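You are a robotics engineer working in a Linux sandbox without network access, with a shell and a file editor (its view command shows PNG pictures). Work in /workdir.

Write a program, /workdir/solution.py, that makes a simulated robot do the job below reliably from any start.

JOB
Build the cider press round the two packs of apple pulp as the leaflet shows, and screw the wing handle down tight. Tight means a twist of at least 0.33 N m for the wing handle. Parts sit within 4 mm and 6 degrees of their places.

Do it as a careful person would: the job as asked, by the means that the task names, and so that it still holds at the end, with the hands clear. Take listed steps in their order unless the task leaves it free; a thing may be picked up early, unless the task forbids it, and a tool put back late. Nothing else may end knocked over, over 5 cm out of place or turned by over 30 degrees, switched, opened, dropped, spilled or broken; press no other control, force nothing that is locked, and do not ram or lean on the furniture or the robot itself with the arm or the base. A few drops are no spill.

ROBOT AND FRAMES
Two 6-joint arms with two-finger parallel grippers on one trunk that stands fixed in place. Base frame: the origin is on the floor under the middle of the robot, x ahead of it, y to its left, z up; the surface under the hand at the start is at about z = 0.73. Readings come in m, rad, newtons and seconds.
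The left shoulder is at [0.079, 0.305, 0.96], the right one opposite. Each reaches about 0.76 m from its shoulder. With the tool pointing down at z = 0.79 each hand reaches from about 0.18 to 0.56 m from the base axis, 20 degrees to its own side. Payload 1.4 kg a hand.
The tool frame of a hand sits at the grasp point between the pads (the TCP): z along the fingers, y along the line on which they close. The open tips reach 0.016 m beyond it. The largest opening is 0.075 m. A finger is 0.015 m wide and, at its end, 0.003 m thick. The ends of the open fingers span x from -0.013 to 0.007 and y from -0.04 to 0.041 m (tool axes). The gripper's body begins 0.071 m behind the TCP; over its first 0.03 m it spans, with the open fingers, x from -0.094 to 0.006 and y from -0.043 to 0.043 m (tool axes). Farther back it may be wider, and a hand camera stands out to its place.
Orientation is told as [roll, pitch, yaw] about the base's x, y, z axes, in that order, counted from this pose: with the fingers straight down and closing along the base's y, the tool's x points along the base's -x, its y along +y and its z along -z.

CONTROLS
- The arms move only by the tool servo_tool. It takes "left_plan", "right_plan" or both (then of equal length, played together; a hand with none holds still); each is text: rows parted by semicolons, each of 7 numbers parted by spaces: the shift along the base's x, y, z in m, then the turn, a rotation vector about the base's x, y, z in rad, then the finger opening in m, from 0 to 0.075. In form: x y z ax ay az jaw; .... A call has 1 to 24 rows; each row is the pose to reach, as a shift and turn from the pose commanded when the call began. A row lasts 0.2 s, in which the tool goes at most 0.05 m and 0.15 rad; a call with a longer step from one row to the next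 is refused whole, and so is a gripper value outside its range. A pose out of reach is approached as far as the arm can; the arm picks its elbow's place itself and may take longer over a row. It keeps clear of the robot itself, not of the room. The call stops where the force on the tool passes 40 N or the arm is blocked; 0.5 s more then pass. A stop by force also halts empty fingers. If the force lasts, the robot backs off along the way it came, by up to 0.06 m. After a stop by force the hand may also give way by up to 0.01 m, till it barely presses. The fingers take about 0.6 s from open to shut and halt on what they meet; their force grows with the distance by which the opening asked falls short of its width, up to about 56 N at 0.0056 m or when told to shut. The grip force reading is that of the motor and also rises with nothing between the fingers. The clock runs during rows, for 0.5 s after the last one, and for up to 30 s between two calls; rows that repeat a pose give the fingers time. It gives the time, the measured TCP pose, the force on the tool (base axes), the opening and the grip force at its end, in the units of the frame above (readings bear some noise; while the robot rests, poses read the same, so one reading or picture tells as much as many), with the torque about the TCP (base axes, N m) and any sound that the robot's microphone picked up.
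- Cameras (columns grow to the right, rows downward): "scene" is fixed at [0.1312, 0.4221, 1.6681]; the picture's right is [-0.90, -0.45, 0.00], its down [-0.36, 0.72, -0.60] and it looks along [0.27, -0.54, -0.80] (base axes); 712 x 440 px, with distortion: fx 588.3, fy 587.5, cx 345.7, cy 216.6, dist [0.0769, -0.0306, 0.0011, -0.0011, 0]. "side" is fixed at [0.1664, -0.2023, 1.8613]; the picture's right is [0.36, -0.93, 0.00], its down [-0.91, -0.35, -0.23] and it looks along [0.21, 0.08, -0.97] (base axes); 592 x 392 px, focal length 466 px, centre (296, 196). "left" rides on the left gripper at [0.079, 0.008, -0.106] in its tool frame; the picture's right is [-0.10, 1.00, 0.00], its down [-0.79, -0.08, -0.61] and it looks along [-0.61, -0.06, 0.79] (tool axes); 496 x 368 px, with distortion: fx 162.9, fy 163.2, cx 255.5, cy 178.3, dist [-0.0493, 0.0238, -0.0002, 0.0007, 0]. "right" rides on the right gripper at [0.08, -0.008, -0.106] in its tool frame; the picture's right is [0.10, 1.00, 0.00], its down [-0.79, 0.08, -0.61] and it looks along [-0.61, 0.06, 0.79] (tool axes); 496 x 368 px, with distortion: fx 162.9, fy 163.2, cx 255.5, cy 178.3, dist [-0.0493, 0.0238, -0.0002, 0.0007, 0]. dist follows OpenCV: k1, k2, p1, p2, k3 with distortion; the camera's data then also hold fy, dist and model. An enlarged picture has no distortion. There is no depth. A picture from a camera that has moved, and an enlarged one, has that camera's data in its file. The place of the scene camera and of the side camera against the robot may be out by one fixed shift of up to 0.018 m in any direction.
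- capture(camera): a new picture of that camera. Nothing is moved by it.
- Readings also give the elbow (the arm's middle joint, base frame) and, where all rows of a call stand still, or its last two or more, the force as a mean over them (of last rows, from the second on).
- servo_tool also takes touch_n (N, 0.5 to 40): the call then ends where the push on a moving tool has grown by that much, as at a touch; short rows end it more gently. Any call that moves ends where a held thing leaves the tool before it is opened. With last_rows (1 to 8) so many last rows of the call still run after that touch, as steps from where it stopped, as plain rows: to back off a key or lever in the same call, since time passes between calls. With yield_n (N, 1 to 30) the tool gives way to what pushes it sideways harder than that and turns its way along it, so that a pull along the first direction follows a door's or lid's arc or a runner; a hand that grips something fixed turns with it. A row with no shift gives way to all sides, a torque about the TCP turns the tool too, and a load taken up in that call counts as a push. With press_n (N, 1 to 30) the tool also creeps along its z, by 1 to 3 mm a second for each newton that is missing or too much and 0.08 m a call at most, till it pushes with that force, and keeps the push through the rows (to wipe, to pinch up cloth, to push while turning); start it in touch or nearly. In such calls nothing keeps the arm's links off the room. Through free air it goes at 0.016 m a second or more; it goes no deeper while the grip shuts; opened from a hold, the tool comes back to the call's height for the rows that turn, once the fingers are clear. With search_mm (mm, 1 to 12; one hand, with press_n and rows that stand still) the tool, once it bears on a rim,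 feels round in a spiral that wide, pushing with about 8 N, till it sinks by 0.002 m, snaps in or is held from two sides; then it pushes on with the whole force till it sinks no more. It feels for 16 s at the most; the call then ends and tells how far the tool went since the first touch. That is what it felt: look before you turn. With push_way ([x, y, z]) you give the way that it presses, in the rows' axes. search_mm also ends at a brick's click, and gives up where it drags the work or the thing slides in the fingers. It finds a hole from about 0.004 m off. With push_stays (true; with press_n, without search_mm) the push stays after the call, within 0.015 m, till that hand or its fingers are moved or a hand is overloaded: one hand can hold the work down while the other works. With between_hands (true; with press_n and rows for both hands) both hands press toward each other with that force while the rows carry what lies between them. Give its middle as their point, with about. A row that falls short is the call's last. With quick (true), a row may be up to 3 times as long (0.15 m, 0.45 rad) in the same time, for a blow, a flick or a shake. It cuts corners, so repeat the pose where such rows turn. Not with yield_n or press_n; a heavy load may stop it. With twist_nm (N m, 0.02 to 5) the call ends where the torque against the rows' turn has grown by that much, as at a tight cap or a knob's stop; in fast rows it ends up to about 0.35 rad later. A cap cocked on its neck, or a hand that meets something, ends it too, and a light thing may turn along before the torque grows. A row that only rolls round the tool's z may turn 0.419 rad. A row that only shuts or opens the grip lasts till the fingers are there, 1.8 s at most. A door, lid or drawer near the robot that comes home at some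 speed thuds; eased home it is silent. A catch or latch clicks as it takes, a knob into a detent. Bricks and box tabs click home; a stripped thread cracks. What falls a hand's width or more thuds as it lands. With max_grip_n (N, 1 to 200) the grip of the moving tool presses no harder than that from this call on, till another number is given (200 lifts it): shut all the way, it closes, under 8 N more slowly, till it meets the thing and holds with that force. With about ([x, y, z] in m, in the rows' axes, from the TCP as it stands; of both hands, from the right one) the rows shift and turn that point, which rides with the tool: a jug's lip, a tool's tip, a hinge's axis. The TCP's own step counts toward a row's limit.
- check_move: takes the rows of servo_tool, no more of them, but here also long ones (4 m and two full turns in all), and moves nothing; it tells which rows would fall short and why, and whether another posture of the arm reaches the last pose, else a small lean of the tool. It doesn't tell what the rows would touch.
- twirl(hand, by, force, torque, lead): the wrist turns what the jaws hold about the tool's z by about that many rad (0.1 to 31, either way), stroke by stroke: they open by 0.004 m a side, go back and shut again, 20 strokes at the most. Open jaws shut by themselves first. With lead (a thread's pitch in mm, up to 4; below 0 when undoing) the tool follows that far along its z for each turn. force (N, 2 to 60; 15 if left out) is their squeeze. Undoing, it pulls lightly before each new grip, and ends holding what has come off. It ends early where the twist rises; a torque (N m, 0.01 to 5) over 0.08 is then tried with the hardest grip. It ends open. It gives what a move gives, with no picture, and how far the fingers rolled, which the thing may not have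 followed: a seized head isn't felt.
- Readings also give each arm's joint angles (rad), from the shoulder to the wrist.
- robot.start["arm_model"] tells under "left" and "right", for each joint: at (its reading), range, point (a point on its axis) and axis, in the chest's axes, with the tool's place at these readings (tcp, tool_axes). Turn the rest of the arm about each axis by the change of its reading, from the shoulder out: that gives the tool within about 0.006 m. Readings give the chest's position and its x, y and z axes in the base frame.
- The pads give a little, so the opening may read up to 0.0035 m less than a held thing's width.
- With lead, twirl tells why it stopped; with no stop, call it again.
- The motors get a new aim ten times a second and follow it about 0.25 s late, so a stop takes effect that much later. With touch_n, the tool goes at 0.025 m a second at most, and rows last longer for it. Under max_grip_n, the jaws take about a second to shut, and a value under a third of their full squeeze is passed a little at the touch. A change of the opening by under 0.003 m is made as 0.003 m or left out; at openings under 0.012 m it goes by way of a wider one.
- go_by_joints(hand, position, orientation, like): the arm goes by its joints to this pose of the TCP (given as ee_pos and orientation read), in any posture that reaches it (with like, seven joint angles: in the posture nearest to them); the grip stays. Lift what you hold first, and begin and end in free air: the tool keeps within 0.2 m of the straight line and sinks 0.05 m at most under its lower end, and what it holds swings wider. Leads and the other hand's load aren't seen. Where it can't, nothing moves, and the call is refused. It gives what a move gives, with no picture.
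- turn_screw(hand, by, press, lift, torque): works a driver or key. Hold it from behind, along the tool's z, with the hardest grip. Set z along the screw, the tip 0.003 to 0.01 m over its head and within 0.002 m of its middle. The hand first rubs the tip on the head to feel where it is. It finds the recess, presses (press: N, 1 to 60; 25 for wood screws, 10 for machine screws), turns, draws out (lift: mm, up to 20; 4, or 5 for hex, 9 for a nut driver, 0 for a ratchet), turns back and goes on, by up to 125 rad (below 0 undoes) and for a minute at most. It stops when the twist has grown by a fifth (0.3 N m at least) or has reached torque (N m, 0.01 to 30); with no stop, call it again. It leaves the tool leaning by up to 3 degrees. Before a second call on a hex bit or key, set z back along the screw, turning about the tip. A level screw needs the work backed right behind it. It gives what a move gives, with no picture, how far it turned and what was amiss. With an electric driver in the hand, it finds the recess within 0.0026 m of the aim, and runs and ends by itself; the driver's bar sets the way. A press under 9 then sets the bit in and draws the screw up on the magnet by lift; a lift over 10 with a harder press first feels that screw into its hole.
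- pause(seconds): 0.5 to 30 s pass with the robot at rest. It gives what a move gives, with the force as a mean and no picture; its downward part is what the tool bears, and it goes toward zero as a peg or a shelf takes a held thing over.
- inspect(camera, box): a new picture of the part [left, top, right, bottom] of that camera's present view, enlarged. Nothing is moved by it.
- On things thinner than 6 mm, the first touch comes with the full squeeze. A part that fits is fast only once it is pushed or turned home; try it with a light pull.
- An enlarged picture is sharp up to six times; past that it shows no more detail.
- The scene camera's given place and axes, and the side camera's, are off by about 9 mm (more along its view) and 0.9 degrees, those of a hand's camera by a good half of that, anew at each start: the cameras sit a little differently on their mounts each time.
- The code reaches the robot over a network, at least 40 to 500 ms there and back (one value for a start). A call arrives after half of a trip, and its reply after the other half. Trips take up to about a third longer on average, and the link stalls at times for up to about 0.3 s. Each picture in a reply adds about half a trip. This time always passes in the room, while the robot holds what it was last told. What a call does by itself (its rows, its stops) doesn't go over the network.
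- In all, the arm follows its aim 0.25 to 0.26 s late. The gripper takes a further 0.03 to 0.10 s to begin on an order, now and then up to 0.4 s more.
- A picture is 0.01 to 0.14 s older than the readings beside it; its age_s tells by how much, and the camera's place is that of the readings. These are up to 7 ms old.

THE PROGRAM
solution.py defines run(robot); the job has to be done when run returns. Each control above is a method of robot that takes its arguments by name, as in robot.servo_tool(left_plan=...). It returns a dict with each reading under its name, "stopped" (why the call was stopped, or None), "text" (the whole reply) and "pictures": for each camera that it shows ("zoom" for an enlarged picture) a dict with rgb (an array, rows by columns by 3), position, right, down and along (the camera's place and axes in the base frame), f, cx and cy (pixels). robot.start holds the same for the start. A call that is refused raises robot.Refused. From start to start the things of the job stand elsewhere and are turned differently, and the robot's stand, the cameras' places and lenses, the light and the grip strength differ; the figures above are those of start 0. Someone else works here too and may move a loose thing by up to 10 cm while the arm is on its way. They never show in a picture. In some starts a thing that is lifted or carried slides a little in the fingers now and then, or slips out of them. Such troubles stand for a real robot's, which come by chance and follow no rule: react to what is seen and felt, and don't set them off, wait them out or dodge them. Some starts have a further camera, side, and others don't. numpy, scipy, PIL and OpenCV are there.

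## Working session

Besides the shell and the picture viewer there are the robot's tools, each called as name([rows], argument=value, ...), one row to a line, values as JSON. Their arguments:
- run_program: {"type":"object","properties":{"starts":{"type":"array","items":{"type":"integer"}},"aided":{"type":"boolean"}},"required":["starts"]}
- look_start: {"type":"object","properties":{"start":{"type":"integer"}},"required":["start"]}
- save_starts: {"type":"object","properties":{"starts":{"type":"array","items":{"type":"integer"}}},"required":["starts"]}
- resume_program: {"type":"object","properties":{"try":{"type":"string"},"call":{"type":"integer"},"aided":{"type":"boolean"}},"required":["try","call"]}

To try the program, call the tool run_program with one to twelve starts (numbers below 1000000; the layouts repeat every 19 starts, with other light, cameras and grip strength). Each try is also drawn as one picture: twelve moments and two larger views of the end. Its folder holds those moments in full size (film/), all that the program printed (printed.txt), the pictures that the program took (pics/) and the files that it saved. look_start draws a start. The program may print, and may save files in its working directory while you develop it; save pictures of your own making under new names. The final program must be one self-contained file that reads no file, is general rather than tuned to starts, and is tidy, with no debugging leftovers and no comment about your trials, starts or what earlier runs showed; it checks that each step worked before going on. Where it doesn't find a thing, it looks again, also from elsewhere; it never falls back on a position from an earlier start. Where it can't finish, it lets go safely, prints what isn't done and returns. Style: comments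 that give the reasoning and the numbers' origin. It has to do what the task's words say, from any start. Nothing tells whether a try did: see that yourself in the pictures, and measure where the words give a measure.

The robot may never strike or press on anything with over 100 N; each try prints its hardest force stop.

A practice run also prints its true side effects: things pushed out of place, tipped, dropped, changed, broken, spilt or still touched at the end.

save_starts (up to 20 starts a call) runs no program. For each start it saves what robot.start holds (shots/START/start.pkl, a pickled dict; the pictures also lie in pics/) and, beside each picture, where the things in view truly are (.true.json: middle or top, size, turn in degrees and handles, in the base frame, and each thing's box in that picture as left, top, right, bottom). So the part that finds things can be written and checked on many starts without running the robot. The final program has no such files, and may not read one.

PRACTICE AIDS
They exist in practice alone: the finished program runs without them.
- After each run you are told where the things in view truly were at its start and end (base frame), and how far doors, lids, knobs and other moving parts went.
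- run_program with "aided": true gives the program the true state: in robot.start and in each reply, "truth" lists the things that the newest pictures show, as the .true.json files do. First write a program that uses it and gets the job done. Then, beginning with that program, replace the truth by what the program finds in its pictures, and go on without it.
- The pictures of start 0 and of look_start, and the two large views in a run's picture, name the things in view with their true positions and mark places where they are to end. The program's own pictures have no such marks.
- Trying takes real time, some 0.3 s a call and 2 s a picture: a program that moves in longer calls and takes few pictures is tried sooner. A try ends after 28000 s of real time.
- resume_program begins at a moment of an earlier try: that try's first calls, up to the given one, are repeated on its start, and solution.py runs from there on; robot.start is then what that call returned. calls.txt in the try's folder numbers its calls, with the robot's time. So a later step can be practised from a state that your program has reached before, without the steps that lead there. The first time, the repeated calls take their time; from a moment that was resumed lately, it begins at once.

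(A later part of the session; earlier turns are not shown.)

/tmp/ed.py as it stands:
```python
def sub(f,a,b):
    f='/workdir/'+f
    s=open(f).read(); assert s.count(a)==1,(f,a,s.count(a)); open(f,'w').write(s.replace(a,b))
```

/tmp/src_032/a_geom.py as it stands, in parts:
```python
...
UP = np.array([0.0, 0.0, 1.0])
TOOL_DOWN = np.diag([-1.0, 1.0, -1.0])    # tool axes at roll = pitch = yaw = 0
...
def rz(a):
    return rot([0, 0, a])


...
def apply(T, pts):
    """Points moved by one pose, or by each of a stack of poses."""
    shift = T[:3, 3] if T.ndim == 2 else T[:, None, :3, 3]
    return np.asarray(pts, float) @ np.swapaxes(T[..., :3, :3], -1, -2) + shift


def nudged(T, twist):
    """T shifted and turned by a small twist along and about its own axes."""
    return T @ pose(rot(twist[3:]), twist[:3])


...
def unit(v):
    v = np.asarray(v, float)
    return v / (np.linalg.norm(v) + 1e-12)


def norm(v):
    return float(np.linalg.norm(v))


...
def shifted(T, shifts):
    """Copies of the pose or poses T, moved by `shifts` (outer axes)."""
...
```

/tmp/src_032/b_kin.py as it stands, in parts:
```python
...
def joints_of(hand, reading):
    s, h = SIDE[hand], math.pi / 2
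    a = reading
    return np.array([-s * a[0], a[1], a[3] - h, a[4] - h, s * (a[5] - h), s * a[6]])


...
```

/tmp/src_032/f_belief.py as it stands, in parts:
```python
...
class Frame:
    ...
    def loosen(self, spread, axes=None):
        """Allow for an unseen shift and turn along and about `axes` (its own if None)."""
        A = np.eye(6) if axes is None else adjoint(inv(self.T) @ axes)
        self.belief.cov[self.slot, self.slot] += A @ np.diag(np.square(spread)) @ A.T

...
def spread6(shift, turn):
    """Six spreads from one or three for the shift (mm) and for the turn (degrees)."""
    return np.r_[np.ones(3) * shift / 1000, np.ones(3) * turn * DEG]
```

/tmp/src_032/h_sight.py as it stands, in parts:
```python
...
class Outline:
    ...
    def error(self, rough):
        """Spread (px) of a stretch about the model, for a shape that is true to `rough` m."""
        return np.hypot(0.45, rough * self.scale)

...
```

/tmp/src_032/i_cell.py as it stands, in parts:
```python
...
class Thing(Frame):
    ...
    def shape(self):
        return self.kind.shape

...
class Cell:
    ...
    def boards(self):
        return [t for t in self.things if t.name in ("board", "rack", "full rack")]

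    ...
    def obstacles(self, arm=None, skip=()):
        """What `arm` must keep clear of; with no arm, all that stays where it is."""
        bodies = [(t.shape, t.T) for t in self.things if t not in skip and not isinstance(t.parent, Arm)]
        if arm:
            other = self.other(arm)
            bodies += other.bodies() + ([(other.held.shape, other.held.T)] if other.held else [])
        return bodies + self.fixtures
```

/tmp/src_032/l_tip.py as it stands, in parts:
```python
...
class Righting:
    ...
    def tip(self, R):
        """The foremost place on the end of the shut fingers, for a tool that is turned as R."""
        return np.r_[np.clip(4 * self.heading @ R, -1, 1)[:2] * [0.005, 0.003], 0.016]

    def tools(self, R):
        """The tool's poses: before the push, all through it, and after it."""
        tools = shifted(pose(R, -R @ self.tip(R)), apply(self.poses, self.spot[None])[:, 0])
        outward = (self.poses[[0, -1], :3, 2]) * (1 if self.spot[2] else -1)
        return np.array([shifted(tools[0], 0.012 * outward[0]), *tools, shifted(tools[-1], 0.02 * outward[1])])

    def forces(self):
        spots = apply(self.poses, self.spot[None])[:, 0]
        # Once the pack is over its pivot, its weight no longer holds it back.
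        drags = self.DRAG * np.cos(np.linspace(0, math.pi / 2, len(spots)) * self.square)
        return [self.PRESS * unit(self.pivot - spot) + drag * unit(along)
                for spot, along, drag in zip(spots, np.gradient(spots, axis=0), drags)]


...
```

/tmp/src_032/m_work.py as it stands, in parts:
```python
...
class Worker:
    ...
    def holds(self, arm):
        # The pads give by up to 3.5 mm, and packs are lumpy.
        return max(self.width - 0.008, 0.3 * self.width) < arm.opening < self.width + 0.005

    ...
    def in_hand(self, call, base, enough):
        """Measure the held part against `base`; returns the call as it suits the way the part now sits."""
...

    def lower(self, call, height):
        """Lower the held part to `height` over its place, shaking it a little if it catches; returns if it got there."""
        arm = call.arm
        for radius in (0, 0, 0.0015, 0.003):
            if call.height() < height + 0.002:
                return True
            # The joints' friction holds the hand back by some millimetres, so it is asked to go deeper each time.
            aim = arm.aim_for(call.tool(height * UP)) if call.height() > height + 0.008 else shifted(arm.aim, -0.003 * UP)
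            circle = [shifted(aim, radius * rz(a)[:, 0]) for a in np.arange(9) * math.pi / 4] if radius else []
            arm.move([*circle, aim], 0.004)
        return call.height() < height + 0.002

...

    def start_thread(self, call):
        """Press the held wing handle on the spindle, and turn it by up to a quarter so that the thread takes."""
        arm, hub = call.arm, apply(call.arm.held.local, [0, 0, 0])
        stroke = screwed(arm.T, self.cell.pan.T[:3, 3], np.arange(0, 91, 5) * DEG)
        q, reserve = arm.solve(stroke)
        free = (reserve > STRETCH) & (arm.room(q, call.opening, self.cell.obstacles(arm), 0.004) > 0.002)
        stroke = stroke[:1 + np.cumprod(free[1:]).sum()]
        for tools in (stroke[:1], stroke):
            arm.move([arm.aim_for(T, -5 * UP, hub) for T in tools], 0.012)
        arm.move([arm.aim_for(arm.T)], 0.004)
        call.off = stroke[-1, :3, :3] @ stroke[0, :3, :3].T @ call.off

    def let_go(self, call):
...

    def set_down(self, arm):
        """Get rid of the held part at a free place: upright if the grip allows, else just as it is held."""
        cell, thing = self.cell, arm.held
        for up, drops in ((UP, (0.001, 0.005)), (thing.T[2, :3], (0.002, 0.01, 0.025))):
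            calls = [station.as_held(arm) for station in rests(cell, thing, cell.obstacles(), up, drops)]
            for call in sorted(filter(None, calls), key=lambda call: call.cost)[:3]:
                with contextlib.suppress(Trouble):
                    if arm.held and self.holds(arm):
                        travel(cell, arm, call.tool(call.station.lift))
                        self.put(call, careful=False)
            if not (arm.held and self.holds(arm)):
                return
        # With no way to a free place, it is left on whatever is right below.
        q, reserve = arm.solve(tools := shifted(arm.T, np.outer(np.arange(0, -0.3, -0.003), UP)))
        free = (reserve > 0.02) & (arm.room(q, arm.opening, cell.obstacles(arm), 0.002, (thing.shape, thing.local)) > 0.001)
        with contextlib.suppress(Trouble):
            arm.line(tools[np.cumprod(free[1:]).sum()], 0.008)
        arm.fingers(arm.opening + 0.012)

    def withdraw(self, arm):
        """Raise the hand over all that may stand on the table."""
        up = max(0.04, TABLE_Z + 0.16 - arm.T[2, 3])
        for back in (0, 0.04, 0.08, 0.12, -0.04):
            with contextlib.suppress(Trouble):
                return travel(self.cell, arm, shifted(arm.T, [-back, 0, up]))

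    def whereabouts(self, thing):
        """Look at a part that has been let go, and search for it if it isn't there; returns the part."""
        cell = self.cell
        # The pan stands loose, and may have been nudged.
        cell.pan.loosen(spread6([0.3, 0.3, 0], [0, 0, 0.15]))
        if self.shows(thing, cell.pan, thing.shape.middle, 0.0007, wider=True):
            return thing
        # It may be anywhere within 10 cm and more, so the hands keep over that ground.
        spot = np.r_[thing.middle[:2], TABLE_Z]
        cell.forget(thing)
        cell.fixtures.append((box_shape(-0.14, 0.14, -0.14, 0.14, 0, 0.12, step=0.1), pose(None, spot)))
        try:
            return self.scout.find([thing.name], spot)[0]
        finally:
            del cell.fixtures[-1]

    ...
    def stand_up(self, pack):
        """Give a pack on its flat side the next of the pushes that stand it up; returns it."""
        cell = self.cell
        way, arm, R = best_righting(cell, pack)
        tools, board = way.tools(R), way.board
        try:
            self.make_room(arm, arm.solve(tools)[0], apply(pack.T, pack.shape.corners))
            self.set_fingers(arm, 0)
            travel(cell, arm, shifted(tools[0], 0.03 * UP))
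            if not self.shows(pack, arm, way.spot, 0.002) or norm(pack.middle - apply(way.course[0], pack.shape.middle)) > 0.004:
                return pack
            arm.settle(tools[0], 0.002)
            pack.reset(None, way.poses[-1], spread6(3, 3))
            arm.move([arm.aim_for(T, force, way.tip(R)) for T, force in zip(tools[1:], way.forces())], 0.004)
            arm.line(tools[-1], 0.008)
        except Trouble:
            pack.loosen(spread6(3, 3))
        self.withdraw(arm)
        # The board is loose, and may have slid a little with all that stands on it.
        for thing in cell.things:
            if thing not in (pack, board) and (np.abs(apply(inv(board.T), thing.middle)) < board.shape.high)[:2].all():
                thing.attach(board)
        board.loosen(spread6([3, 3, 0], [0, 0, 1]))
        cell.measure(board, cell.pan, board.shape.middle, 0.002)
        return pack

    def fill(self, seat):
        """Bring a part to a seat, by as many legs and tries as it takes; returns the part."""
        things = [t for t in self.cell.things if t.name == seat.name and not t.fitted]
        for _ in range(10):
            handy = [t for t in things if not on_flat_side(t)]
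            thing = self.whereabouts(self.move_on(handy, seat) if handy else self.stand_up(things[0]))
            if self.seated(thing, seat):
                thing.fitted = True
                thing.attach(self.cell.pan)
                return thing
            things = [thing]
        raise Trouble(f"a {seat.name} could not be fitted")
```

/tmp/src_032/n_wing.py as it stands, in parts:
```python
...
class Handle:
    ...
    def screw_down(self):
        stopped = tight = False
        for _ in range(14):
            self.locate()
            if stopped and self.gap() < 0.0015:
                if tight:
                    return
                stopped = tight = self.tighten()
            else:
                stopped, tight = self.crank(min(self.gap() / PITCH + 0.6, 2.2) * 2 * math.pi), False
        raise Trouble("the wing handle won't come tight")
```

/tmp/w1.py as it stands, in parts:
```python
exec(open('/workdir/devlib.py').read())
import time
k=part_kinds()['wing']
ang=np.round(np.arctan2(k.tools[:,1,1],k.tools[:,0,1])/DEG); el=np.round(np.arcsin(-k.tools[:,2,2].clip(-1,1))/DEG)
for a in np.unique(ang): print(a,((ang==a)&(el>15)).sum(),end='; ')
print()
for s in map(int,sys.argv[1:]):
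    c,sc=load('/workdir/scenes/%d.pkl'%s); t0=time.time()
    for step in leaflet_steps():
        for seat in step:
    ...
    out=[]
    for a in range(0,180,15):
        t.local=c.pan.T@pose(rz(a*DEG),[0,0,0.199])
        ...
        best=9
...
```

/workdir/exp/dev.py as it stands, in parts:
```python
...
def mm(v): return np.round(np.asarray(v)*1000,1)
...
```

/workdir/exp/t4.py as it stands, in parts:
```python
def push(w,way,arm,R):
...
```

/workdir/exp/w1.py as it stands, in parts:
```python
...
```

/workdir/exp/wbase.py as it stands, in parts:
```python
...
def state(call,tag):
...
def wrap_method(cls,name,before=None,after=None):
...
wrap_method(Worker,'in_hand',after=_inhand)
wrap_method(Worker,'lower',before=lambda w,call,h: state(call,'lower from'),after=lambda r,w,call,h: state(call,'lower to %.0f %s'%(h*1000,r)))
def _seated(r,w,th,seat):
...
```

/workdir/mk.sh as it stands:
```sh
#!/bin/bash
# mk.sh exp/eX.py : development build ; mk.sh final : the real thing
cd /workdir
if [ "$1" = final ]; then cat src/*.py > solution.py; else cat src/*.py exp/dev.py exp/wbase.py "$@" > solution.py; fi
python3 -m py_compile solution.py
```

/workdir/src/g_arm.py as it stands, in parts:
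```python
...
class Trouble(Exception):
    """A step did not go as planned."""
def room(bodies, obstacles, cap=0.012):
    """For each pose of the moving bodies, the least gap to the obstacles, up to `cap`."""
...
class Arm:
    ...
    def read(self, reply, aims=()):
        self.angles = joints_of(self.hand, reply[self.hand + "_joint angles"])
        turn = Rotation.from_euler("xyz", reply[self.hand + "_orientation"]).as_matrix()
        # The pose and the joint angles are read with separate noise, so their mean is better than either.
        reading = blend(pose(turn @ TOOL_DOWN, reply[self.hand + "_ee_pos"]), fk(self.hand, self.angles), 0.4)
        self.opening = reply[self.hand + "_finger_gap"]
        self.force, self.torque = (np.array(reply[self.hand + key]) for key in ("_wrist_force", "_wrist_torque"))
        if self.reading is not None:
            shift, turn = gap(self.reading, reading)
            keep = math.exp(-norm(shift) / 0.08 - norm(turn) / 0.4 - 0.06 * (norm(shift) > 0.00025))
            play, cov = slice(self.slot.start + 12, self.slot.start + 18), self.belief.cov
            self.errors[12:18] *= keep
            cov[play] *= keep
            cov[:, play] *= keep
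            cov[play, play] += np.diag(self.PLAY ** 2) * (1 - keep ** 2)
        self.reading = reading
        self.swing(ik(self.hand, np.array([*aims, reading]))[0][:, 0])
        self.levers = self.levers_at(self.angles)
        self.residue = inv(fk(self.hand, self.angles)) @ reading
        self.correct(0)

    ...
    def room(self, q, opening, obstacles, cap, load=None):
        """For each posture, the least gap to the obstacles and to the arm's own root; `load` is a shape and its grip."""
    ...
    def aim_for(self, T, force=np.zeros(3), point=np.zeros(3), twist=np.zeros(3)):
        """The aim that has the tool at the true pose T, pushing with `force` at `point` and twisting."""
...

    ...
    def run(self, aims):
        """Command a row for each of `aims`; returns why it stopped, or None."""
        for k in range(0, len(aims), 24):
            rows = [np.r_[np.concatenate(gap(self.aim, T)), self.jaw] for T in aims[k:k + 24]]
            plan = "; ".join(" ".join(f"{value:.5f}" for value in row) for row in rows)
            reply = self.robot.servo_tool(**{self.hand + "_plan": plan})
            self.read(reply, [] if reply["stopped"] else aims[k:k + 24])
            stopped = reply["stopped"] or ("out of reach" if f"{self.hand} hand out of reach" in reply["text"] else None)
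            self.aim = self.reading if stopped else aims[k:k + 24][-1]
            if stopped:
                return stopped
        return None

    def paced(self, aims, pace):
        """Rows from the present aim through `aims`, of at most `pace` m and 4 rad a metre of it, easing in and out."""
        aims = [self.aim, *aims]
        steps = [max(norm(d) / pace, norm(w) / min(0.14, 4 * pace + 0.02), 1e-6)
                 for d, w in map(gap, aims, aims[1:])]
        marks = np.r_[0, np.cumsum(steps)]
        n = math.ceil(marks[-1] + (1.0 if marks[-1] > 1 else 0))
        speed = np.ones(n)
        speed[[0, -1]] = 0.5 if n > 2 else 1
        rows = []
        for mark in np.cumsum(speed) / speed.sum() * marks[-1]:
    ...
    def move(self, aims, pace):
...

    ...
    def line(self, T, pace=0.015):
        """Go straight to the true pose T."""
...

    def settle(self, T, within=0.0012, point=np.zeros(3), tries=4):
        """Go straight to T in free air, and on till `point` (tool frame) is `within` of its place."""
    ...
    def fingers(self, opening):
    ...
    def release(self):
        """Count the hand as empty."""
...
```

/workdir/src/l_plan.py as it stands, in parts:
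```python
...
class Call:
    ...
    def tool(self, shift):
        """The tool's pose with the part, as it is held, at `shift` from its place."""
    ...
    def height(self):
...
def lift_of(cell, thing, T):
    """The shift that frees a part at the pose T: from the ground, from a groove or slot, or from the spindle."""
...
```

```bash
cd /workdir && cat > /tmp/e2.py <<'EOF'
exec(open('/tmp/ed.py').read())
sub('src/g_arm.py','''        self.angles = joints_of(self.hand, reply[self.hand + "_joint angles"])
''','''        self.posture = list(reply[self.hand + "_joint angles"])
        self.angles = joints_of(self.hand, self.posture)
''')
sub('src/g_arm.py','''            self.aim = self.reading if stopped else aims[k:k + 24][-1]
            if stopped:
                return stopped
        return None
''','''            if stopped:
                self.anchor()
                return stopped
            self.aim = aims[k:k + 24][-1]
        return None

    def anchor(self):
        """Command the pose that the tool has: rows count from the commanded pose, which a stop leaves unknown."""
        self.aim, self.trim = self.reading, np.zeros(6)
        turn = Rotation.from_matrix(self.aim[:3, :3] @ TOOL_DOWN.T).as_euler("xyz")
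        with contextlib.suppress(self.robot.Refused):
            self.read(self.robot.go_by_joints(hand=self.hand, position=self.aim[:3, 3].tolist(),
                                              orientation=turn.tolist(), like=self.posture))
''')
s=open('src/m_work.py').read()
a=s.index('    def lower(self'); b=s.index('    def start_thread')
s=s[:a]+'''    def lower(self, call, height, steer):
        """Lower the held part to `height` over its place; returns if it got there.

        If it catches, it is shaken a little, and `steer`, the aim's offset, is changed against its error.
        """
        arm, foot = call.arm, call.arm.held.shape.middle * [1, 1, 0]
        for k, radius in enumerate((0, 0, 0.0015, 0.003, 0)):
            if call.height() < height + 0.002:
                return True
            # The joints' friction holds the hand back by some millimetres, so it is asked to go deeper each time.
            depth = height - 0.003 * min(k, 3)
            if k and 0 < call.station.entry < call.height() + 0.002:
                # It stands on the rim, where it slides only under a light push.
                depth = call.height() - 0.005
                steer[:2] -= np.clip((apply(arm.held.T, foot) - apply(call.T, foot))[:2] / 2, -0.0015, 0.0015)
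            aim = arm.aim_for(call.tool(steer + depth * UP))
            circle = [shifted(aim, radius * rz(a)[:, 0]) for a in np.arange(9) * math.pi / 4] if radius else []
            arm.move([*circle, aim], 0.004)
        return call.height() < height + 0.002

    def put(self, call, careful=True):
        """Set the held part down in its place, and let go; with care, only as long as it shows in the fingers."""
        arm, thing, seat, base = call.arm, call.arm.held, call.station.seat, call.station.base
        foot, entry, steer = thing.shape.middle * [1, 1, 0], max(call.station.entry, call.drop), np.zeros(3)
        for _ in range(4):
            arm.settle(call.tool((entry + 0.006) * UP), 0.0012, apply(thing.local, foot))
            with contextlib.suppress(*[Trouble] * (not careful)):
                call = self.in_hand(call, base, 0.0005 if call.station.entry else 0.0015)
            arm.settle(call.tool((entry + 0.004) * UP), 0.0007, apply(thing.local, foot))
            # Most of the joints' lag is from the last move, and goes once they turn again.
            arm.trim *= 0.35
            if all(self.lower(call, height - 0.001, steer) for height in (max(entry - 0.006, call.drop), call.drop)):
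                if seat and seat.name == "wing":
                    self.start_thread(call)
                return self.let_go(call)
            arm.line(call.tool((entry + 0.008) * UP), 0.008)
            # What it caught on stands loose, and may have been pushed.
            base.loosen(spread6([2, 2, 0], [0, 0, 0.5]))
            steer *= 0.5
        raise Trouble(f"the {thing.name} won't go home")

'''+s[b:]
open('src/m_work.py','w').write(s)
sub('src/m_work.py','''        # The pan stands loose, and may have been nudged.
        cell.pan.loosen(spread6([0.3, 0.3, 0], [0, 0, 0.15]))
''','''        # The pan and the boards stand loose, and may have been nudged.
        for base in (cell.pan, *cell.boards()):
            base.loosen(spread6([0.3, 0.3, 0], [0, 0, 0.15]))
''')
sub('src/m_work.py','''        if arm.held and self.holds(arm):
            self.set_down(arm)
        arm.release()
        self.withdraw(arm)
        thing.loosen''','''        if arm.held and self.holds(arm):
            self.lift_clear(arm)
            self.set_down(arm)
        arm.release()
        self.withdraw(arm)
        thing.loosen''')
sub('src/m_work.py','''    def set_down(self, arm):
''','''    def lift_clear(self, arm):
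        """Draw the held part straight up, if it is still between others, in a slot or on the spindle."""
        thing = arm.held
        if room([(thing.shape, thing.T[None])], self.cell.obstacles(arm), 0.004)[0] < 0.004:
            with contextlib.suppress(Trouble):
                arm.line(shifted(arm.T, lift_of(self.cell, thing, thing.T)), 0.008)

    def set_down(self, arm):
''')
sub('src/m_work.py','''            arm.move([arm.aim_for(T, force, way.tip(R)) for T, force in zip(tools[1:], way.forces())], 0.004)
''','''            # Each step waits for the push to build up, as the tip would slide off a pack that lags behind.
            for T, force in zip(tools[1:], way.forces()):
                arm.move([arm.aim_for(T, force, way.tip(R))], 0.006)
''')
sub('src/m_work.py','''        for _ in range(10):
            handy''','''        for _ in range(14):
            handy''')
sub('src/l_tip.py','''        return [self.PRESS * unit(self.pivot - spot) + drag * unit(along)
                for spot, along, drag in zip(spots, np.gradient(spots, axis=0), drags)]
''','''        # The more steeply the tip bears down, the harder it may.
        inward = [unit(self.pivot - spot) for spot in spots]
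        return [self.PRESS * way / max(norm(way[:2]), 0.45) + drag * unit(along)
                for way, along, drag in zip(inward, np.gradient(spots, axis=0), drags)]
''')
sub('exp/wbase.py','''wrap_method(Worker,'lower',before=lambda w,call,h: state(call,'lower from'),after=lambda r,w,call,h: state(call,'lower to %.0f %s'%(h*1000,r)))''',
'''wrap_method(Worker,'lower',before=lambda w,call,h,st: state(call,'lower from'),after=lambda r,w,call,h,st: state(call,'lower to %.0f %s'%(h*1000,r)+(' steer %s'%mm(st[:2]) if st.any() else '')))''')
EOF
python3 /tmp/e2.py; cat src/f_belief.py; cat src/n_wing.py
```

```text
# -------------------------------------------------------------------- belief
class Belief:
    """One Kalman filter over the errors of everything whose pose matters.

    Cameras, arms and things all enrol here. A picture tells how a thing lies
    against a camera; the filter shares the surprise out among them, so the arms
    and cameras get calibrated by the same looks that find the parts.
    """

    def __init__(self):
        self.cov = np.zeros((0, 0))
        self.members = []

    def enrol(self, member, spread):
        start = len(self.cov)
        self.cov = block_diag(self.cov, np.diag(np.square(spread)))
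        self.members.append(member)
        return slice(start, len(self.cov))

    def retire(self, member):
        keep = np.r_[:member.slot.start, member.slot.stop:len(self.cov)]
        self.cov, size = self.cov[np.ix_(keep, keep)], len(self.cov) - len(keep)
        place = self.members.index(member)
        del self.members[place]
        for later in self.members[place:]:
            later.slot = slice(later.slot.start - size, later.slot.stop - size)

    @contextlib.contextmanager
    def trial(self):
        """Whatever is taken in meanwhile is forgotten again."""
        cov, members, states = self.cov.copy(), list(self.members), [dict(vars(member)) for member in self.members]
        yield
        self.cov, self.members = cov, members
        for member, state in zip(members, states):
            vars(member).update(state)

    def relation(self, frame, other):
        """How the twist of `frame` against `other` (None: the base), in its own axes, hangs on the errors."""
        return adjoint(inv(frame.T)) @ (frame.jacobian() - (other.jacobian() if other else 0))

    def spread(self, frame, other):
        H = self.relation(frame, other)
        return H @ self.cov @ H.T

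    def fuse(self, frame, other, seen, info, pull=np.zeros(6)):
        """Take in that `frame` lies at `seen` in `other`; info and pull are the fit's curvature and slope."""
        applied = np.zeros(len(self.cov))
        for _ in range(3):
            H = self.relation(frame, other)
            miss = twist_of(inv(frame.T) @ (other.T if other else np.eye(4)) @ seen)
            PH = self.cov @ H.T
            gain = PH @ np.linalg.inv(np.eye(6) + info @ H @ PH)
            errors = gain @ (info @ (miss + H @ applied) + pull)
            for member in self.members:
                member.correct((errors - applied)[member.slot])
            applied = errors
        self.cov -= gain @ info @ PH.T
        self.cov = (self.cov + self.cov.T) / 2


class Frame:
    """A pose in a parent frame (None: the base), with an uncertain twist in its own axes."""

    def __init__(self, belief, parent, local, spread):
        self.belief, self.parent, self.local = belief, parent, local
        self.slot = belief.enrol(self, spread)

    @property
    def T(self):
        return self.parent.T @ self.local if self.parent else self.local

    def jacobian(self):
        J = self.parent.jacobian() if self.parent else np.zeros((6, len(self.belief.cov)))
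        J[:, self.slot] += adjoint(self.T)
        return J

    def correct(self, errors):
        self.local = nudged(self.local, errors)

    def attach(self, parent):
        """From now on ride with `parent`."""
        H, cov = self.belief.relation(self, parent), self.belief.cov
        self.local = inv(parent.T) @ self.T if parent else self.T
        self.parent = parent
        cov[self.slot] = H @ cov
        cov[:, self.slot] = cov @ H.T

    def relabel(self, turn):
        """Count the frame as turned in a way that leaves the thing looking the same."""
        A, cov = adjoint(inv(turn)), self.belief.cov
        self.local = self.local @ turn
        cov[self.slot] = A @ cov[self.slot]
        cov[:, self.slot] = cov[:, self.slot] @ A.T

    def loosen(self, spread, axes=None):
        """Allow for an unseen shift and turn along and about `axes` (its own if None)."""
        A = np.eye(6) if axes is None else adjoint(inv(self.T) @ axes)
        self.belief.cov[self.slot, self.slot] += A @ np.diag(np.square(spread)) @ A.T

    def reset(self, parent, local, spread, axes=None):
        """Forget what was known, and start anew."""
        self.parent, self.local = parent, local
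        self.belief.cov[self.slot] = self.belief.cov[:, self.slot] = 0
        self.loosen(spread, axes)


def spread6(shift, turn):
    """Six spreads from one or three for the shift (mm) and for the turn (degrees)."""
    return np.r_[np.ones(3) * shift / 1000, np.ones(3) * turn * DEG]




# ----------------------------------------------------------- the wing handle
class Handle:
    """Screws the wing handle down, once its thread has taken.

    No arm can stand upright over the spindle to spin it. So the shut fingers push a wing round
    like a crank till it bears on the collar, and then push it near its end with a known force.
    """

    TIP = np.array([-0.005, 0, 0.001])    # the place on the shut fingers that bears on a wing's upper edge
    RADII = np.array([0.036, 0.030])    # of its round, along the fingers' width and across; between hub and wing tip
    DRAG, LIMIT = 2.7, 6.0    # N on a wing: what the free thread takes, and what shows that the handle bears
    # 15 N at 0.04 m make 0.6 N m. With 3 N lost in the joints and the touch 4 mm farther in it is still 0.43, for 0.33 asked.
    LEVER, FORCE = 0.04, 15

    def __init__(self, worker, wing):
        self.worker, self.cell, self.wing = worker, worker.cell, wing
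        self.under = [t for t in self.cell.things if t.name in ("block", "collar")]

    def gap(self):
        return self.wing.T[2, 3] - max(apply(t.T, t.shape.corners)[:, 2].max() for t in self.under)

    def locate(self):
        """Measure the handle's height and turn, which the fingers may not have left as they felt it."""
        cell, wing = self.cell, self.wing
        pts = patch(wing.T[:3, 3] - 0.04 * UP, 0.05, 0.05, 0.075)
        for _ in range(3):
            with cell.all_views(pts, [cell.pan, *self.under]) as shots:
                local = pose(rz(yaw_of(wing.local)), wing.local[2, 3] * UP)
                wing.reset(cell.pan, local, spread6([0.5, 0.5, 1.5], [0.7, 0.7, 10]))
                cell.choose_turn(wing, shots, range(0, 180, 30))
                fits = cell.reconcile(wing, shots)
            if support(fits) > 0.4:
                return
            arm = cell.arms["left" if wing.T[1, 3] > 0 else "right"]
            vantage(cell, arm, pts, self.worker.scout.before[arm])
        raise Trouble("the wing handle is not to be seen on the spindle")

    def round_of(self, way, tilt, angles, z):
        """Tool poses with TIP at `angles` round the spindle; the fingers lean by `tilt` toward the azimuth `way`."""
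        R, angles = rz(way) @ ry(-tilt) @ TOOL_DOWN, np.asarray(angles)
        radii = np.hypot(self.RADII[0] * np.cos(angles - way), self.RADII[1] * np.sin(angles - way))
        tips = np.c_[radii * np.cos(angles), radii * np.sin(angles), np.broadcast_to(z, len(angles))]
        return shifted(pose(R, [*self.cell.pan.T[:2, 3], 0] - R @ self.TIP), tips)

    def choose_round(self, z):
        """The arm, azimuth and lean for cranking. The fingers are a wedge that stands evenly at a lean of 16 degrees."""
        cell, choices = self.cell, []
        for arm, aside, tilt in itertools.product(cell.arms.values(), (0, -20, 20), range(16, 50, 4)):
            out = self.wing.T[:3, 3] - arm.foot[:3, 3]
            way = math.atan2(out[1], out[0]) + aside * DEG
            tools = self.round_of(way, tilt * DEG, np.arange(8) * math.pi / 4, z)
            q, reserve = arm.solve(np.vstack([tools, shifted(tools, 0.03 * UP)]))
            if reserve.min() > 0.1 and arm.room(q, 0, cell.obstacles(skip=[self.wing]), 0.005).min() > 0.002:
                choices.append((tilt + 0.1 * abs(aside) + 150 * max(0, 0.35 - reserve.min()), arm, way, tilt * DEG, q))
        if not choices:
            raise Trouble("no arm reaches round the spindle")
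        return min(choices, key=lambda choice: choice[0])[1:]

    def crank(self, most):
        """Push a wing round by up to `most` rad; returns whether it has come to a stop."""
        cell, wing, axis = self.cell, self.wing, self.cell.pan.T[:3, 3]
        level, left = wing.T[2, 3] + WING_H - 0.004, self.gap() / PITCH * 2 * math.pi
        arm, way, tilt, postures = self.choose_round(level)
        self.worker.make_room(arm, postures, apply(wing.T, wing.shape.corners))
        self.worker.set_fingers(arm, 0)
        # The fingers go in 55 degrees behind a wing, and touch it at about 22.
        start = angle = yaw_of(wing.T) + 112 * DEG
        entry, touch = self.round_of(way, tilt, [start + 33 * DEG, start], level)
        travel(cell, arm, shifted(entry, 0.03 * UP))
        arm.settle(entry, 0.002)
        arm.line(touch, 0.008)
        arm.trim, force = np.zeros(6), self.DRAG
        while start - angle < most and force < self.LIMIT:
            # Short steps where the collar may be near, as a stopped wing builds up 1 N for each 10 degrees.
            near_end = start - angle > left - 3
            angles = angle - np.arange(1, 3 if near_end else 7) * 12.5 * DEG
            tools = self.round_of(way, tilt, angles, level - PITCH * (start - angles) / (2 * math.pi))
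            # The push is put into the aims, and some of it downward, or the fingers would ride up and over.
            pushes = [force * (rz(a) @ [0, -1, -0.4]) for a in angles]
            arm.move([arm.aim_for(T, push, self.TIP) for T, push in zip(tools, pushes)], 0.012)
            tip, wanted = apply(arm.T, self.TIP) - axis, apply(tools[-1], self.TIP) - axis
            lag = wrap(math.atan2(tip[1], tip[0]) - angles[-1])
            # The arm gives 5 to 10 mm a newton; half of that is made up at a time, so that it doesn't hunt.
            angle, force = angles[-1] + lag, max(1.0, force + 60 * lag * norm(wanted[:2]))
            if tip[2] > wanted[2] + 0.008 or abs(norm(tip[:2]) - norm(wanted[:2])) > 0.012:
                force = 0.0
                break
        arm.line(self.round_of(way, tilt, [angle + 15 * DEG], apply(arm.T, self.TIP)[2])[0], 0.008)
        arm.line(shifted(arm.T, 0.04 * UP))
        wing.local = screwed(wing.local, np.zeros(3), [start - angle])[0]
        return force >= self.LIMIT

    def choose_push(self):
        """The arm and the tool's pose for pushing a wing, the place on the fingers that bears on it, and that wing's frame.

        The frame has x along the wing, so that the push goes along -y. The narrower the touch, the surer is
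        its lever, and the nearer to the fingertips, the less it tends to ride up.
        """
        cell, choices = self.cell, []
        pts = np.vstack([finger.edges[finger.edges[:, 2] > -0.01, :3] for finger in FINGERS.values()])
        for arm, half, tilt, roll in itertools.product(cell.arms.values(), (90, 270), range(8, 60, 8), range(-90, 91, 15)):
            frame = pose(rz(yaw_of(self.wing.T) + half * DEG), self.wing.T[:3, 3])
            out = frame[:3, 3] - arm.foot[:3, 3]
            R = rz(math.atan2(out[1], out[0])) @ ry(-tilt * DEG) @ rz(roll * DEG) @ TOOL_DOWN
            # The fingertips go 13 mm below the top of the wing, which is 11 mm thick and has rounded edges.
            along, ahead, above = ((pts - 0.016 * UP) @ R.T @ frame[:3, :3]).T
            lead = (above < 0.011) & (ahead < ahead[above < 0.011].min() + 0.002)
            point = pts[lead].mean(0)
            tool = pose(R, apply(frame, [self.LEVER, 0.0055, WING_H - 0.013 + above[lead].mean()]) - R @ point)
            q, reserve = arm.solve(shifted(tool, np.array([[0, 0.015, 0.03], [0, 0.015, 0], [0, -0.015, 0]]) @ frame[:3, :3].T))
            if (reserve.min() > 0.1 and arm.room(q, 0, cell.obstacles(skip=[self.wing]), 0.005).min() > 0.002
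                    and arm.room(q[:2], 0, [(self.wing.shape, self.wing.T)], 0.005).min() > 0.003):
                cost = 100 * np.ptp(along[lead]) + 50 * abs(above[lead].mean() - 0.003) + 8 * max(0, 0.45 - reserve.min())
                choices.append((cost, arm, tool, point, frame))
        if not choices:
            raise Trouble("no arm can push the wing handle")
        return min(choices, key=lambda choice: choice[0])[1:]

    def tighten(self):
        """Push a wing ever harder, following it as it yields; returns whether it has stood the full force."""
        cell, wing = self.cell, self.wing
        arm, tool, point, frame = self.choose_push()
        before = shifted(tool, 0.015 * frame[:3, 1])
        self.worker.make_room(arm, arm.solve(shifted(before, [0 * UP, 0.03 * UP]))[0], apply(wing.T, wing.shape.corners))
        self.worker.set_fingers(arm, 0)
        travel(cell, arm, shifted(before, 0.03 * UP))
        arm.settle(before, 0.002)
        arm.line(tool, 0.008)
        arm.trim, steer, tight, angle = np.zeros(6), np.zeros(3), False, 0.0
        touch = apply(inv(frame) @ tool, point)
        for force in range(2, self.FORCE + 4):
            now = frame @ pose(rz(-angle))
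            # Pressing down as well keeps the fingers on the wing, and the pan on its feet.
            push = now[:3, :3] @ (force * np.array([0, -1, -0.3]) + steer)
            arm.move([arm.aim_for(shifted(tool, apply(now, touch) - apply(frame, touch)), push, point)], 0.012)
            astray, behind, above = apply(inv(now) @ arm.T, point) - touch
            # A seated handle yields a degree for each newton; 8 mm is twelve.
            if max(abs(astray), -behind, above) > 0.008:
                break
            angle -= behind / self.LEVER
            steer -= 120 * np.array([astray, 0, above])
            if tight := force >= self.FORCE and arm.force @ now[:3, 1] > self.FORCE - 4:
                break
        arm.move([arm.aim_for(arm.T)], 0.012)
        arm.line(shifted(arm.T, 0.008 * now[:3, 1]), 0.008)
        arm.line(shifted(arm.T, 0.04 * UP))
        wing.local = screwed(wing.local, np.zeros(3), [angle])[0]
        return tight

    def screw_down(self):
        stopped = tight = False
        for _ in range(14):
            self.locate()
            if stopped and self.gap() < 0.0015:
                if tight:
                    return
                stopped = tight = self.tighten()
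            else:
                stopped, tight = self.crank(min(self.gap() / PITCH + 0.6, 2.2) * 2 * math.pi), False
        raise Trouble("the wing handle won't come tight")
```

```bash
cd /workdir && ./mk.sh exp/w1.py
```

```text
(no output)
```

run_program(starts=[23,37,33,35,41,38])

```text
start 23: the program ran to its end; ended at 949 s after 540 calls; force stops 0; side effects: none; picture: runs/034_start23/film.png
truly, at the start (base frame, m): press pan middle [0.524, 0.025, 0.838], turned -83.0 degrees; oak stave middle [0.62, 0.383, 0.796], turned -87.0 degrees; oak stave middle [0.624, 0.293, 0.796], turned -87.0 degrees; oak stave middle [0.565, 0.381, 0.796], turned -87.0 degrees; oak stave middle [0.57, 0.291, 0.796], turned -87.0 degrees; oak stave middle [0.511, 0.378, 0.796], turned -87.0 degrees; oak stave middle [0.515, 0.288, 0.796], turned -87.0 degrees; oak stave middle [0.456, 0.376, 0.796], turned -87.0 degrees; oak stave middle [0.46, 0.286, 0.796], turned -87.0 degrees; pack of apple pulp middle [0.38, 0.398, 0.786], turned -140.0 degrees; half round plate middle [0.45, -0.196, 0.757], turned -90.0 degrees; pack of apple pulp middle [0.297, 0.293, 0.75], turned -117.0 degrees; half round plate middle [0.449, -0.308, 0.757], turned -90.0 degrees; basket hoop middle [0.564, -0.223, 0.759], turned -90.0 degrees; bridge block middle [0.58, -0.336, 0.751], turned -90.0 degrees; thrust collar middle [0.341, -0.343, 0.745], turned -164.0 degrees
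truly, at the end (base frame, m): press pan middle [0.524, 0.025, 0.838], turned -83.0 degrees; oak stave middle [0.636, 0.387, 0.796], turned -86.0 degrees; oak stave middle [0.642, 0.298, 0.796], turned -86.0 degrees; oak stave middle [0.581, 0.384, 0.796], turned -86.0 degrees; oak stave middle [0.587, 0.294, 0.796], turned -86.0 degrees; oak stave middle [0.526, 0.38, 0.796], turned -86.0 degrees; oak stave middle [0.532, 0.29, 0.796], turned -86.0 degrees; oak stave middle [0.471, 0.376, 0.796], turned -86.0 degrees; oak stave middle [0.477, 0.287, 0.796], turned -86.0 degrees; pack of apple pulp middle [0.565, 0.03, 0.807], turned -84.0 degrees; half round plate middle [0.45, -0.196, 0.757], turned -90.0 degrees; pack of apple pulp middle [0.327, 0.255, 0.75], turned -87.0 degrees; half round plate middle [0.449, -0.308, 0.757], turned -90.0 degrees; basket hoop middle [0.564, -0.223, 0.759], turned -90.0 degrees; bridge block middle [0.58, -0.336, 0.751], turned -90.0 degrees; thrust collar middle [0.341, -0.343, 0.745], turned -164.0 degrees
gave up: a pack could not be fitted 538

start 37: the program ran to its end; ended at 1533 s after 995 calls; force stops 0; side effects: none; picture: runs/034_start37/film.png
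truly, at the start (base frame, m): press pan middle [0.529, 0.067, 0.838], turned -89.0 degrees; oak stave middle [0.606, 0.441, 0.796], turned -85.0 degrees; oak stave middle [0.614, 0.351, 0.796], turned -85.0 degrees; oak stave middle [0.552, 0.436, 0.796], turned -85.0 degrees; oak stave middle [0.559, 0.346, 0.796], turned -85.0 degrees; oak stave middle [0.497, 0.431, 0.796], turned -85.0 degrees; oak stave middle [0.505, 0.341, 0.796], turned -85.0 degrees; oak stave middle [0.442, 0.426, 0.796], turned -85.0 degrees; oak stave middle [0.45, 0.337, 0.796], turned -85.0 degrees; pack of apple pulp middle [0.39, 0.553, 0.75], turned 177.0 degrees; half round plate middle [0.459, -0.146, 0.757], turned -90.0 degrees; pack of apple pulp middle [0.37, 0.305, 0.786], turned 45.0 degrees; half round plate middle [0.371, -0.169, 0.757], turned -12.0 degrees; basket hoop middle [0.583, -0.157, 0.759], turned 2.0 degrees; bridge block middle [0.589, -0.285, 0.751], turned -90.0 degrees; thrust collar middle [0.455, -0.257, 0.746], turned 68.0 degrees
truly, at the end (base frame, m): press pan middle [0.529, 0.067, 0.838], turned -89.0 degrees; oak stave middle [0.598, 0.091, 0.817], turned 113.0 degrees; oak stave middle [0.485, 0.09, 0.817], turned -112.0 degrees; oak stave middle [0.485, 0.043, 0.817], turned 113.0 degrees; oak stave middle [0.518, 0.124, 0.817], turned 23.0 degrees; oak stave middle [0.565, 0.124, 0.817], turned 158.0 degrees; oak stave middle [0.566, 0.011, 0.817], turned 23.0 degrees; oak stave middle [0.519, 0.01, 0.817], turned 159.0 degrees; oak stave middle [0.599, 0.044, 0.817], turned -112.0 degrees; pack of apple pulp middle [0.516, 0.068, 0.807], turned 91.0 degrees; half round plate middle [0.511, 0.066, 0.872], turned 90.0 degrees; pack of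 apple pulp middle [0.572, 0.067, 0.807], turned -90.0 degrees; half round plate middle [0.57, 0.067, 0.872], turned -90.0 degrees; basket hoop middle [0.54, 0.066, 0.881], turned 91.0 degrees; bridge block middle [0.542, 0.068, 0.903], turned -90.0 degrees; thrust collar middle [0.541, 0.068, 0.922], turned 155.0 degrees
done 993

start 33: the program ran to its end; ended at 1371 s after 899 calls; force stops 0; side effects: none; picture: runs/034_start33/film.png
truly, at the start (base frame, m): press pan middle [0.474, 0.018, 0.838], turned -86.0 degrees; oak stave middle [0.615, 0.325, 0.796], turned -90.0 degrees; oak stave middle [0.615, 0.235, 0.796], turned -90.0 degrees; oak stave middle [0.56, 0.325, 0.796], turned -90.0 degrees; oak stave middle [0.56, 0.235, 0.796], turned -90.0 degrees; oak stave middle [0.505, 0.325, 0.796], turned -90.0 degrees; oak stave middle [0.505, 0.235, 0.796], turned -90.0 degrees; oak stave middle [0.45, 0.325, 0.796], turned -90.0 degrees; oak stave middle [0.45, 0.235, 0.796], turned -90.0 degrees; pack of apple pulp middle [0.368, 0.392, 0.786], turned -51.0 degrees; half round plate middle [0.436, -0.233, 0.757], turned -89.0 degrees; pack of apple pulp middle [0.359, 0.22, 0.786], turned -146.0 degrees; half round plate middle [0.439, -0.345, 0.757], turned -89.0 degrees; basket hoop middle [0.551, -0.256, 0.759], turned -89.0 degrees; bridge block middle [0.57, -0.369, 0.751], turned -89.0 degrees; thrust collar middle [0.343, -0.376, 0.746], turned -117.0 degrees
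truly, at the end (base frame, m): press pan middle [0.474, 0.018, 0.838], turned -86.0 degrees; oak stave middle [0.545, 0.0, 0.817], turned -108.0 degrees; oak stave middle [0.514, -0.036, 0.817], turned -153.0 degrees; oak stave middle [0.541, 0.047, 0.817], turned -63.0 degrees; oak stave middle [0.506, 0.077, 0.817], turned -18.0 degrees; oak stave middle [0.428, 0.038, 0.817], turned 72.0 degrees; oak stave middle [0.432, -0.009, 0.817], turned -63.0 degrees; oak stave middle [0.459, 0.073, 0.817], turned -153.0 degrees; oak stave middle [0.467, -0.04, 0.817], turned -18.0 degrees; pack of apple pulp middle [0.459, 0.016, 0.807], turned 94.0 degrees; half round plate middle [0.457, 0.015, 0.872], turned 95.0 degrees; pack of apple pulp middle [0.515, 0.021, 0.807], turned -86.0 degrees; half round plate middle [0.515, 0.018, 0.872], turned -85.0 degrees; basket hoop middle [0.485, 0.018, 0.881], turned -86.0 degrees; bridge block middle [0.487, 0.019, 0.903], turned -86.0 degrees; thrust collar middle [0.486, 0.019, 0.922], turned -154.0 degrees
done 897

start 35: the program ran to its end; ended at 1180 s after 705 calls; force stops 0; side effects: none; picture: runs/034_start35/film.png
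truly, at the start (base frame, m): press pan middle [0.48, 0.177, 0.838], turned -93.0 degrees; oak stave middle [0.561, 0.532, 0.796], turned -86.0 degrees; oak stave middle [0.567, 0.442, 0.796], turned -86.0 degrees; oak stave middle [0.506, 0.528, 0.796], turned -86.0 degrees; oak stave middle [0.512, 0.439, 0.796], turned -86.0 degrees; oak stave middle [0.451, 0.525, 0.796], turned -86.0 degrees; oak stave middle [0.457, 0.435, 0.796], turned -86.0 degrees; oak stave middle [0.396, 0.521, 0.796], turned -86.0 degrees; oak stave middle [0.402, 0.431, 0.796], turned -86.0 degrees; pack of apple pulp middle [0.306, 0.553, 0.786], turned 172.0 degrees; half round plate middle [0.405, -0.045, 0.757], turned -86.0 degrees; pack of apple pulp middle [0.31, 0.398, 0.786], turned 114.0 degrees; half round plate middle [0.413, -0.157, 0.757], turned -86.0 degrees; basket hoop middle [0.52, -0.063, 0.759], turned -86.0 degrees; bridge block middle [0.545, -0.174, 0.751], turned -86.0 degrees; thrust collar middle [0.343, -0.181, 0.746], turned -86.0 degrees
truly, at the end (base frame, m): press pan middle [0.48, 0.177, 0.838], turned -93.0 degrees; oak stave middle [0.519, 0.231, 0.817], turned 154.0 degrees; oak stave middle [0.55, 0.196, 0.817], turned -71.0 degrees; oak stave middle [0.512, 0.118, 0.817], turned -160.0 degrees; oak stave middle [0.548, 0.15, 0.817], turned -116.0 degrees; oak stave middle [0.472, 0.234, 0.817], turned -161.0 degrees; oak stave middle [0.437, 0.203, 0.817], turned -116.0 degrees; oak stave middle [0.466, 0.121, 0.817], turned 154.0 degrees; oak stave middle [0.434, 0.156, 0.817], turned 109.0 degrees; pack of apple pulp middle [0.466, 0.177, 0.807], turned 87.0 degrees; half round plate middle [0.52, 0.174, 0.872], turned -94.0 degrees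; pack of apple pulp middle [0.521, 0.175, 0.807], turned -93.0 degrees; half round plate middle [0.461, 0.179, 0.872], turned 87.0 degrees; basket hoop middle [0.493, 0.176, 0.881], turned -93.0 degrees; bridge block middle [0.492, 0.176, 0.903], turned -95.0 degrees; thrust collar middle [0.493, 0.176, 0.922], turned -34.0 degrees
done 703

start 41: the program ran to its end; ended at 1064 s after 716 calls; force stops 0; side effects: none; picture: runs/034_start41/film.png
truly, at the start (base frame, m): press pan middle [0.466, 0.043, 0.838], turned -83.0 degrees; oak stave middle [0.563, 0.388, 0.796], turned -91.0 degrees; oak stave middle [0.561, 0.298, 0.796], turned -91.0 degrees; oak stave middle [0.508, 0.389, 0.796], turned -91.0 degrees; oak stave middle [0.506, 0.299, 0.796], turned -91.0 degrees; oak stave middle [0.453, 0.39, 0.796], turned -91.0 degrees; oak stave middle [0.451, 0.3, 0.796], turned -91.0 degrees; oak stave middle [0.398, 0.391, 0.796], turned -91.0 degrees; oak stave middle [0.396, 0.301, 0.796], turned -91.0 degrees; pack of apple pulp middle [0.331, 0.447, 0.786], turned -71.0 degrees; half round plate middle [0.404, -0.194, 0.757], turned -90.0 degrees; pack of apple pulp middle [0.308, 0.303, 0.786], turned 163.0 degrees; half round plate middle [0.408, -0.366, 0.757], turned -114.0 degrees; basket hoop middle [0.536, -0.205, 0.759], turned 2.0 degrees; bridge block middle [0.535, -0.333, 0.751], turned -90.0 degrees; thrust collar middle [0.288, -0.327, 0.743], turned 80.0 degrees
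truly, at the end (base frame, m): press pan middle [0.466, 0.042, 0.838], turned -83.0 degrees; oak stave middle [0.419, 0.06, 0.817], turned 74.0 degrees; oak stave middle [0.532, 0.074, 0.817], turned -61.0 degrees; oak stave middle [0.508, -0.01, 0.817], turned -151.0 degrees; oak stave middle [0.425, 0.014, 0.817], turned 119.0 degrees; oak stave middle [0.462, -0.015, 0.817], turned 164.0 degrees; oak stave middle [0.495, 0.103, 0.817], turned -16.0 degrees; oak stave middle [0.449, 0.097, 0.817], turned -151.0 degrees; oak stave middle [0.537, 0.027, 0.817], turned -106.0 degrees; pack of apple pulp middle [0.507, 0.047, 0.807], turned -84.0 degrees; half round plate middle [0.507, 0.047, 0.872], turned -84.0 degrees; pack of apple pulp middle [0.451, 0.041, 0.807], turned 97.0 degrees; half round plate middle [0.448, 0.04, 0.872], turned 96.0 degrees; basket hoop middle [0.477, 0.044, 0.881], turned 97.0 degrees; bridge block middle [0.479, 0.043, 0.903], turned -84.0 degrees; thrust collar middle [0.479, 0.044, 0.922], turned -129.0 degrees
done 714

start 38: the program ran to its end; ended at 1687 s after 872 calls; force stops 0; side effects: none; picture: runs/034_start38/film.png
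truly, at the start (base frame, m): press pan middle [0.519, -0.228, 0.838], turned -84.0 degrees; oak stave middle [0.621, 0.115, 0.796], turned -93.0 degrees; oak stave middle [0.616, 0.026, 0.796], turned -93.0 degrees; oak stave middle [0.566, 0.118, 0.796], turned -93.0 degrees; oak stave middle [0.561, 0.028, 0.796], turned -93.0 degrees; oak stave middle [0.511, 0.121, 0.796], turned -93.0 degrees; oak stave middle [0.506, 0.031, 0.796], turned -93.0 degrees; oak stave middle [0.456, 0.124, 0.796], turned -93.0 degrees; oak stave middle [0.451, 0.034, 0.796], turned -93.0 degrees; pack of apple pulp middle [0.314, 0.134, 0.751], turned 141.0 degrees; half round plate middle [0.463, -0.452, 0.757], turned -90.0 degrees; pack of apple pulp middle [0.309, -0.078, 0.75], turned 132.0 degrees; half round plate middle [0.462, -0.564, 0.757], turned -90.0 degrees; basket hoop middle [0.576, -0.478, 0.759], turned -90.0 degrees; bridge block middle [0.593, -0.591, 0.751], turned -90.0 degrees; thrust collar middle [0.351, -0.62, 0.743], turned -43.0 degrees
truly, at the end (base frame, m): press pan middle [0.519, -0.228, 0.838], turned -84.0 degrees; oak stave middle [0.548, -0.168, 0.817], turned 163.0 degrees; oak stave middle [0.59, -0.244, 0.817], turned -107.0 degrees; oak stave middle [0.56, -0.28, 0.817], turned -151.0 degrees; oak stave middle [0.477, -0.255, 0.817], turned 118.0 degrees; oak stave middle [0.472, -0.209, 0.817], turned -107.0 degrees; oak stave middle [0.502, -0.173, 0.817], turned -151.0 degrees; oak stave middle [0.514, -0.286, 0.817], turned -16.0 degrees; oak stave middle [0.585, -0.198, 0.817], turned 118.0 degrees; pack of apple pulp middle [0.559, -0.22, 0.807], turned -86.0 degrees; half round plate middle [0.559, -0.223, 0.872], turned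 -85.0 degrees; pack of apple pulp middle [0.505, -0.229, 0.807], turned 96.0 degrees; half round plate middle [0.503, -0.228, 0.872], turned 95.0 degrees; basket hoop middle [0.529, -0.225, 0.881], turned -84.0 degrees; bridge block middle [0.532, -0.226, 0.903], turned -86.0 degrees; thrust collar middle [0.532, -0.226, 0.922], turned -51.0 degrees
done 869
```

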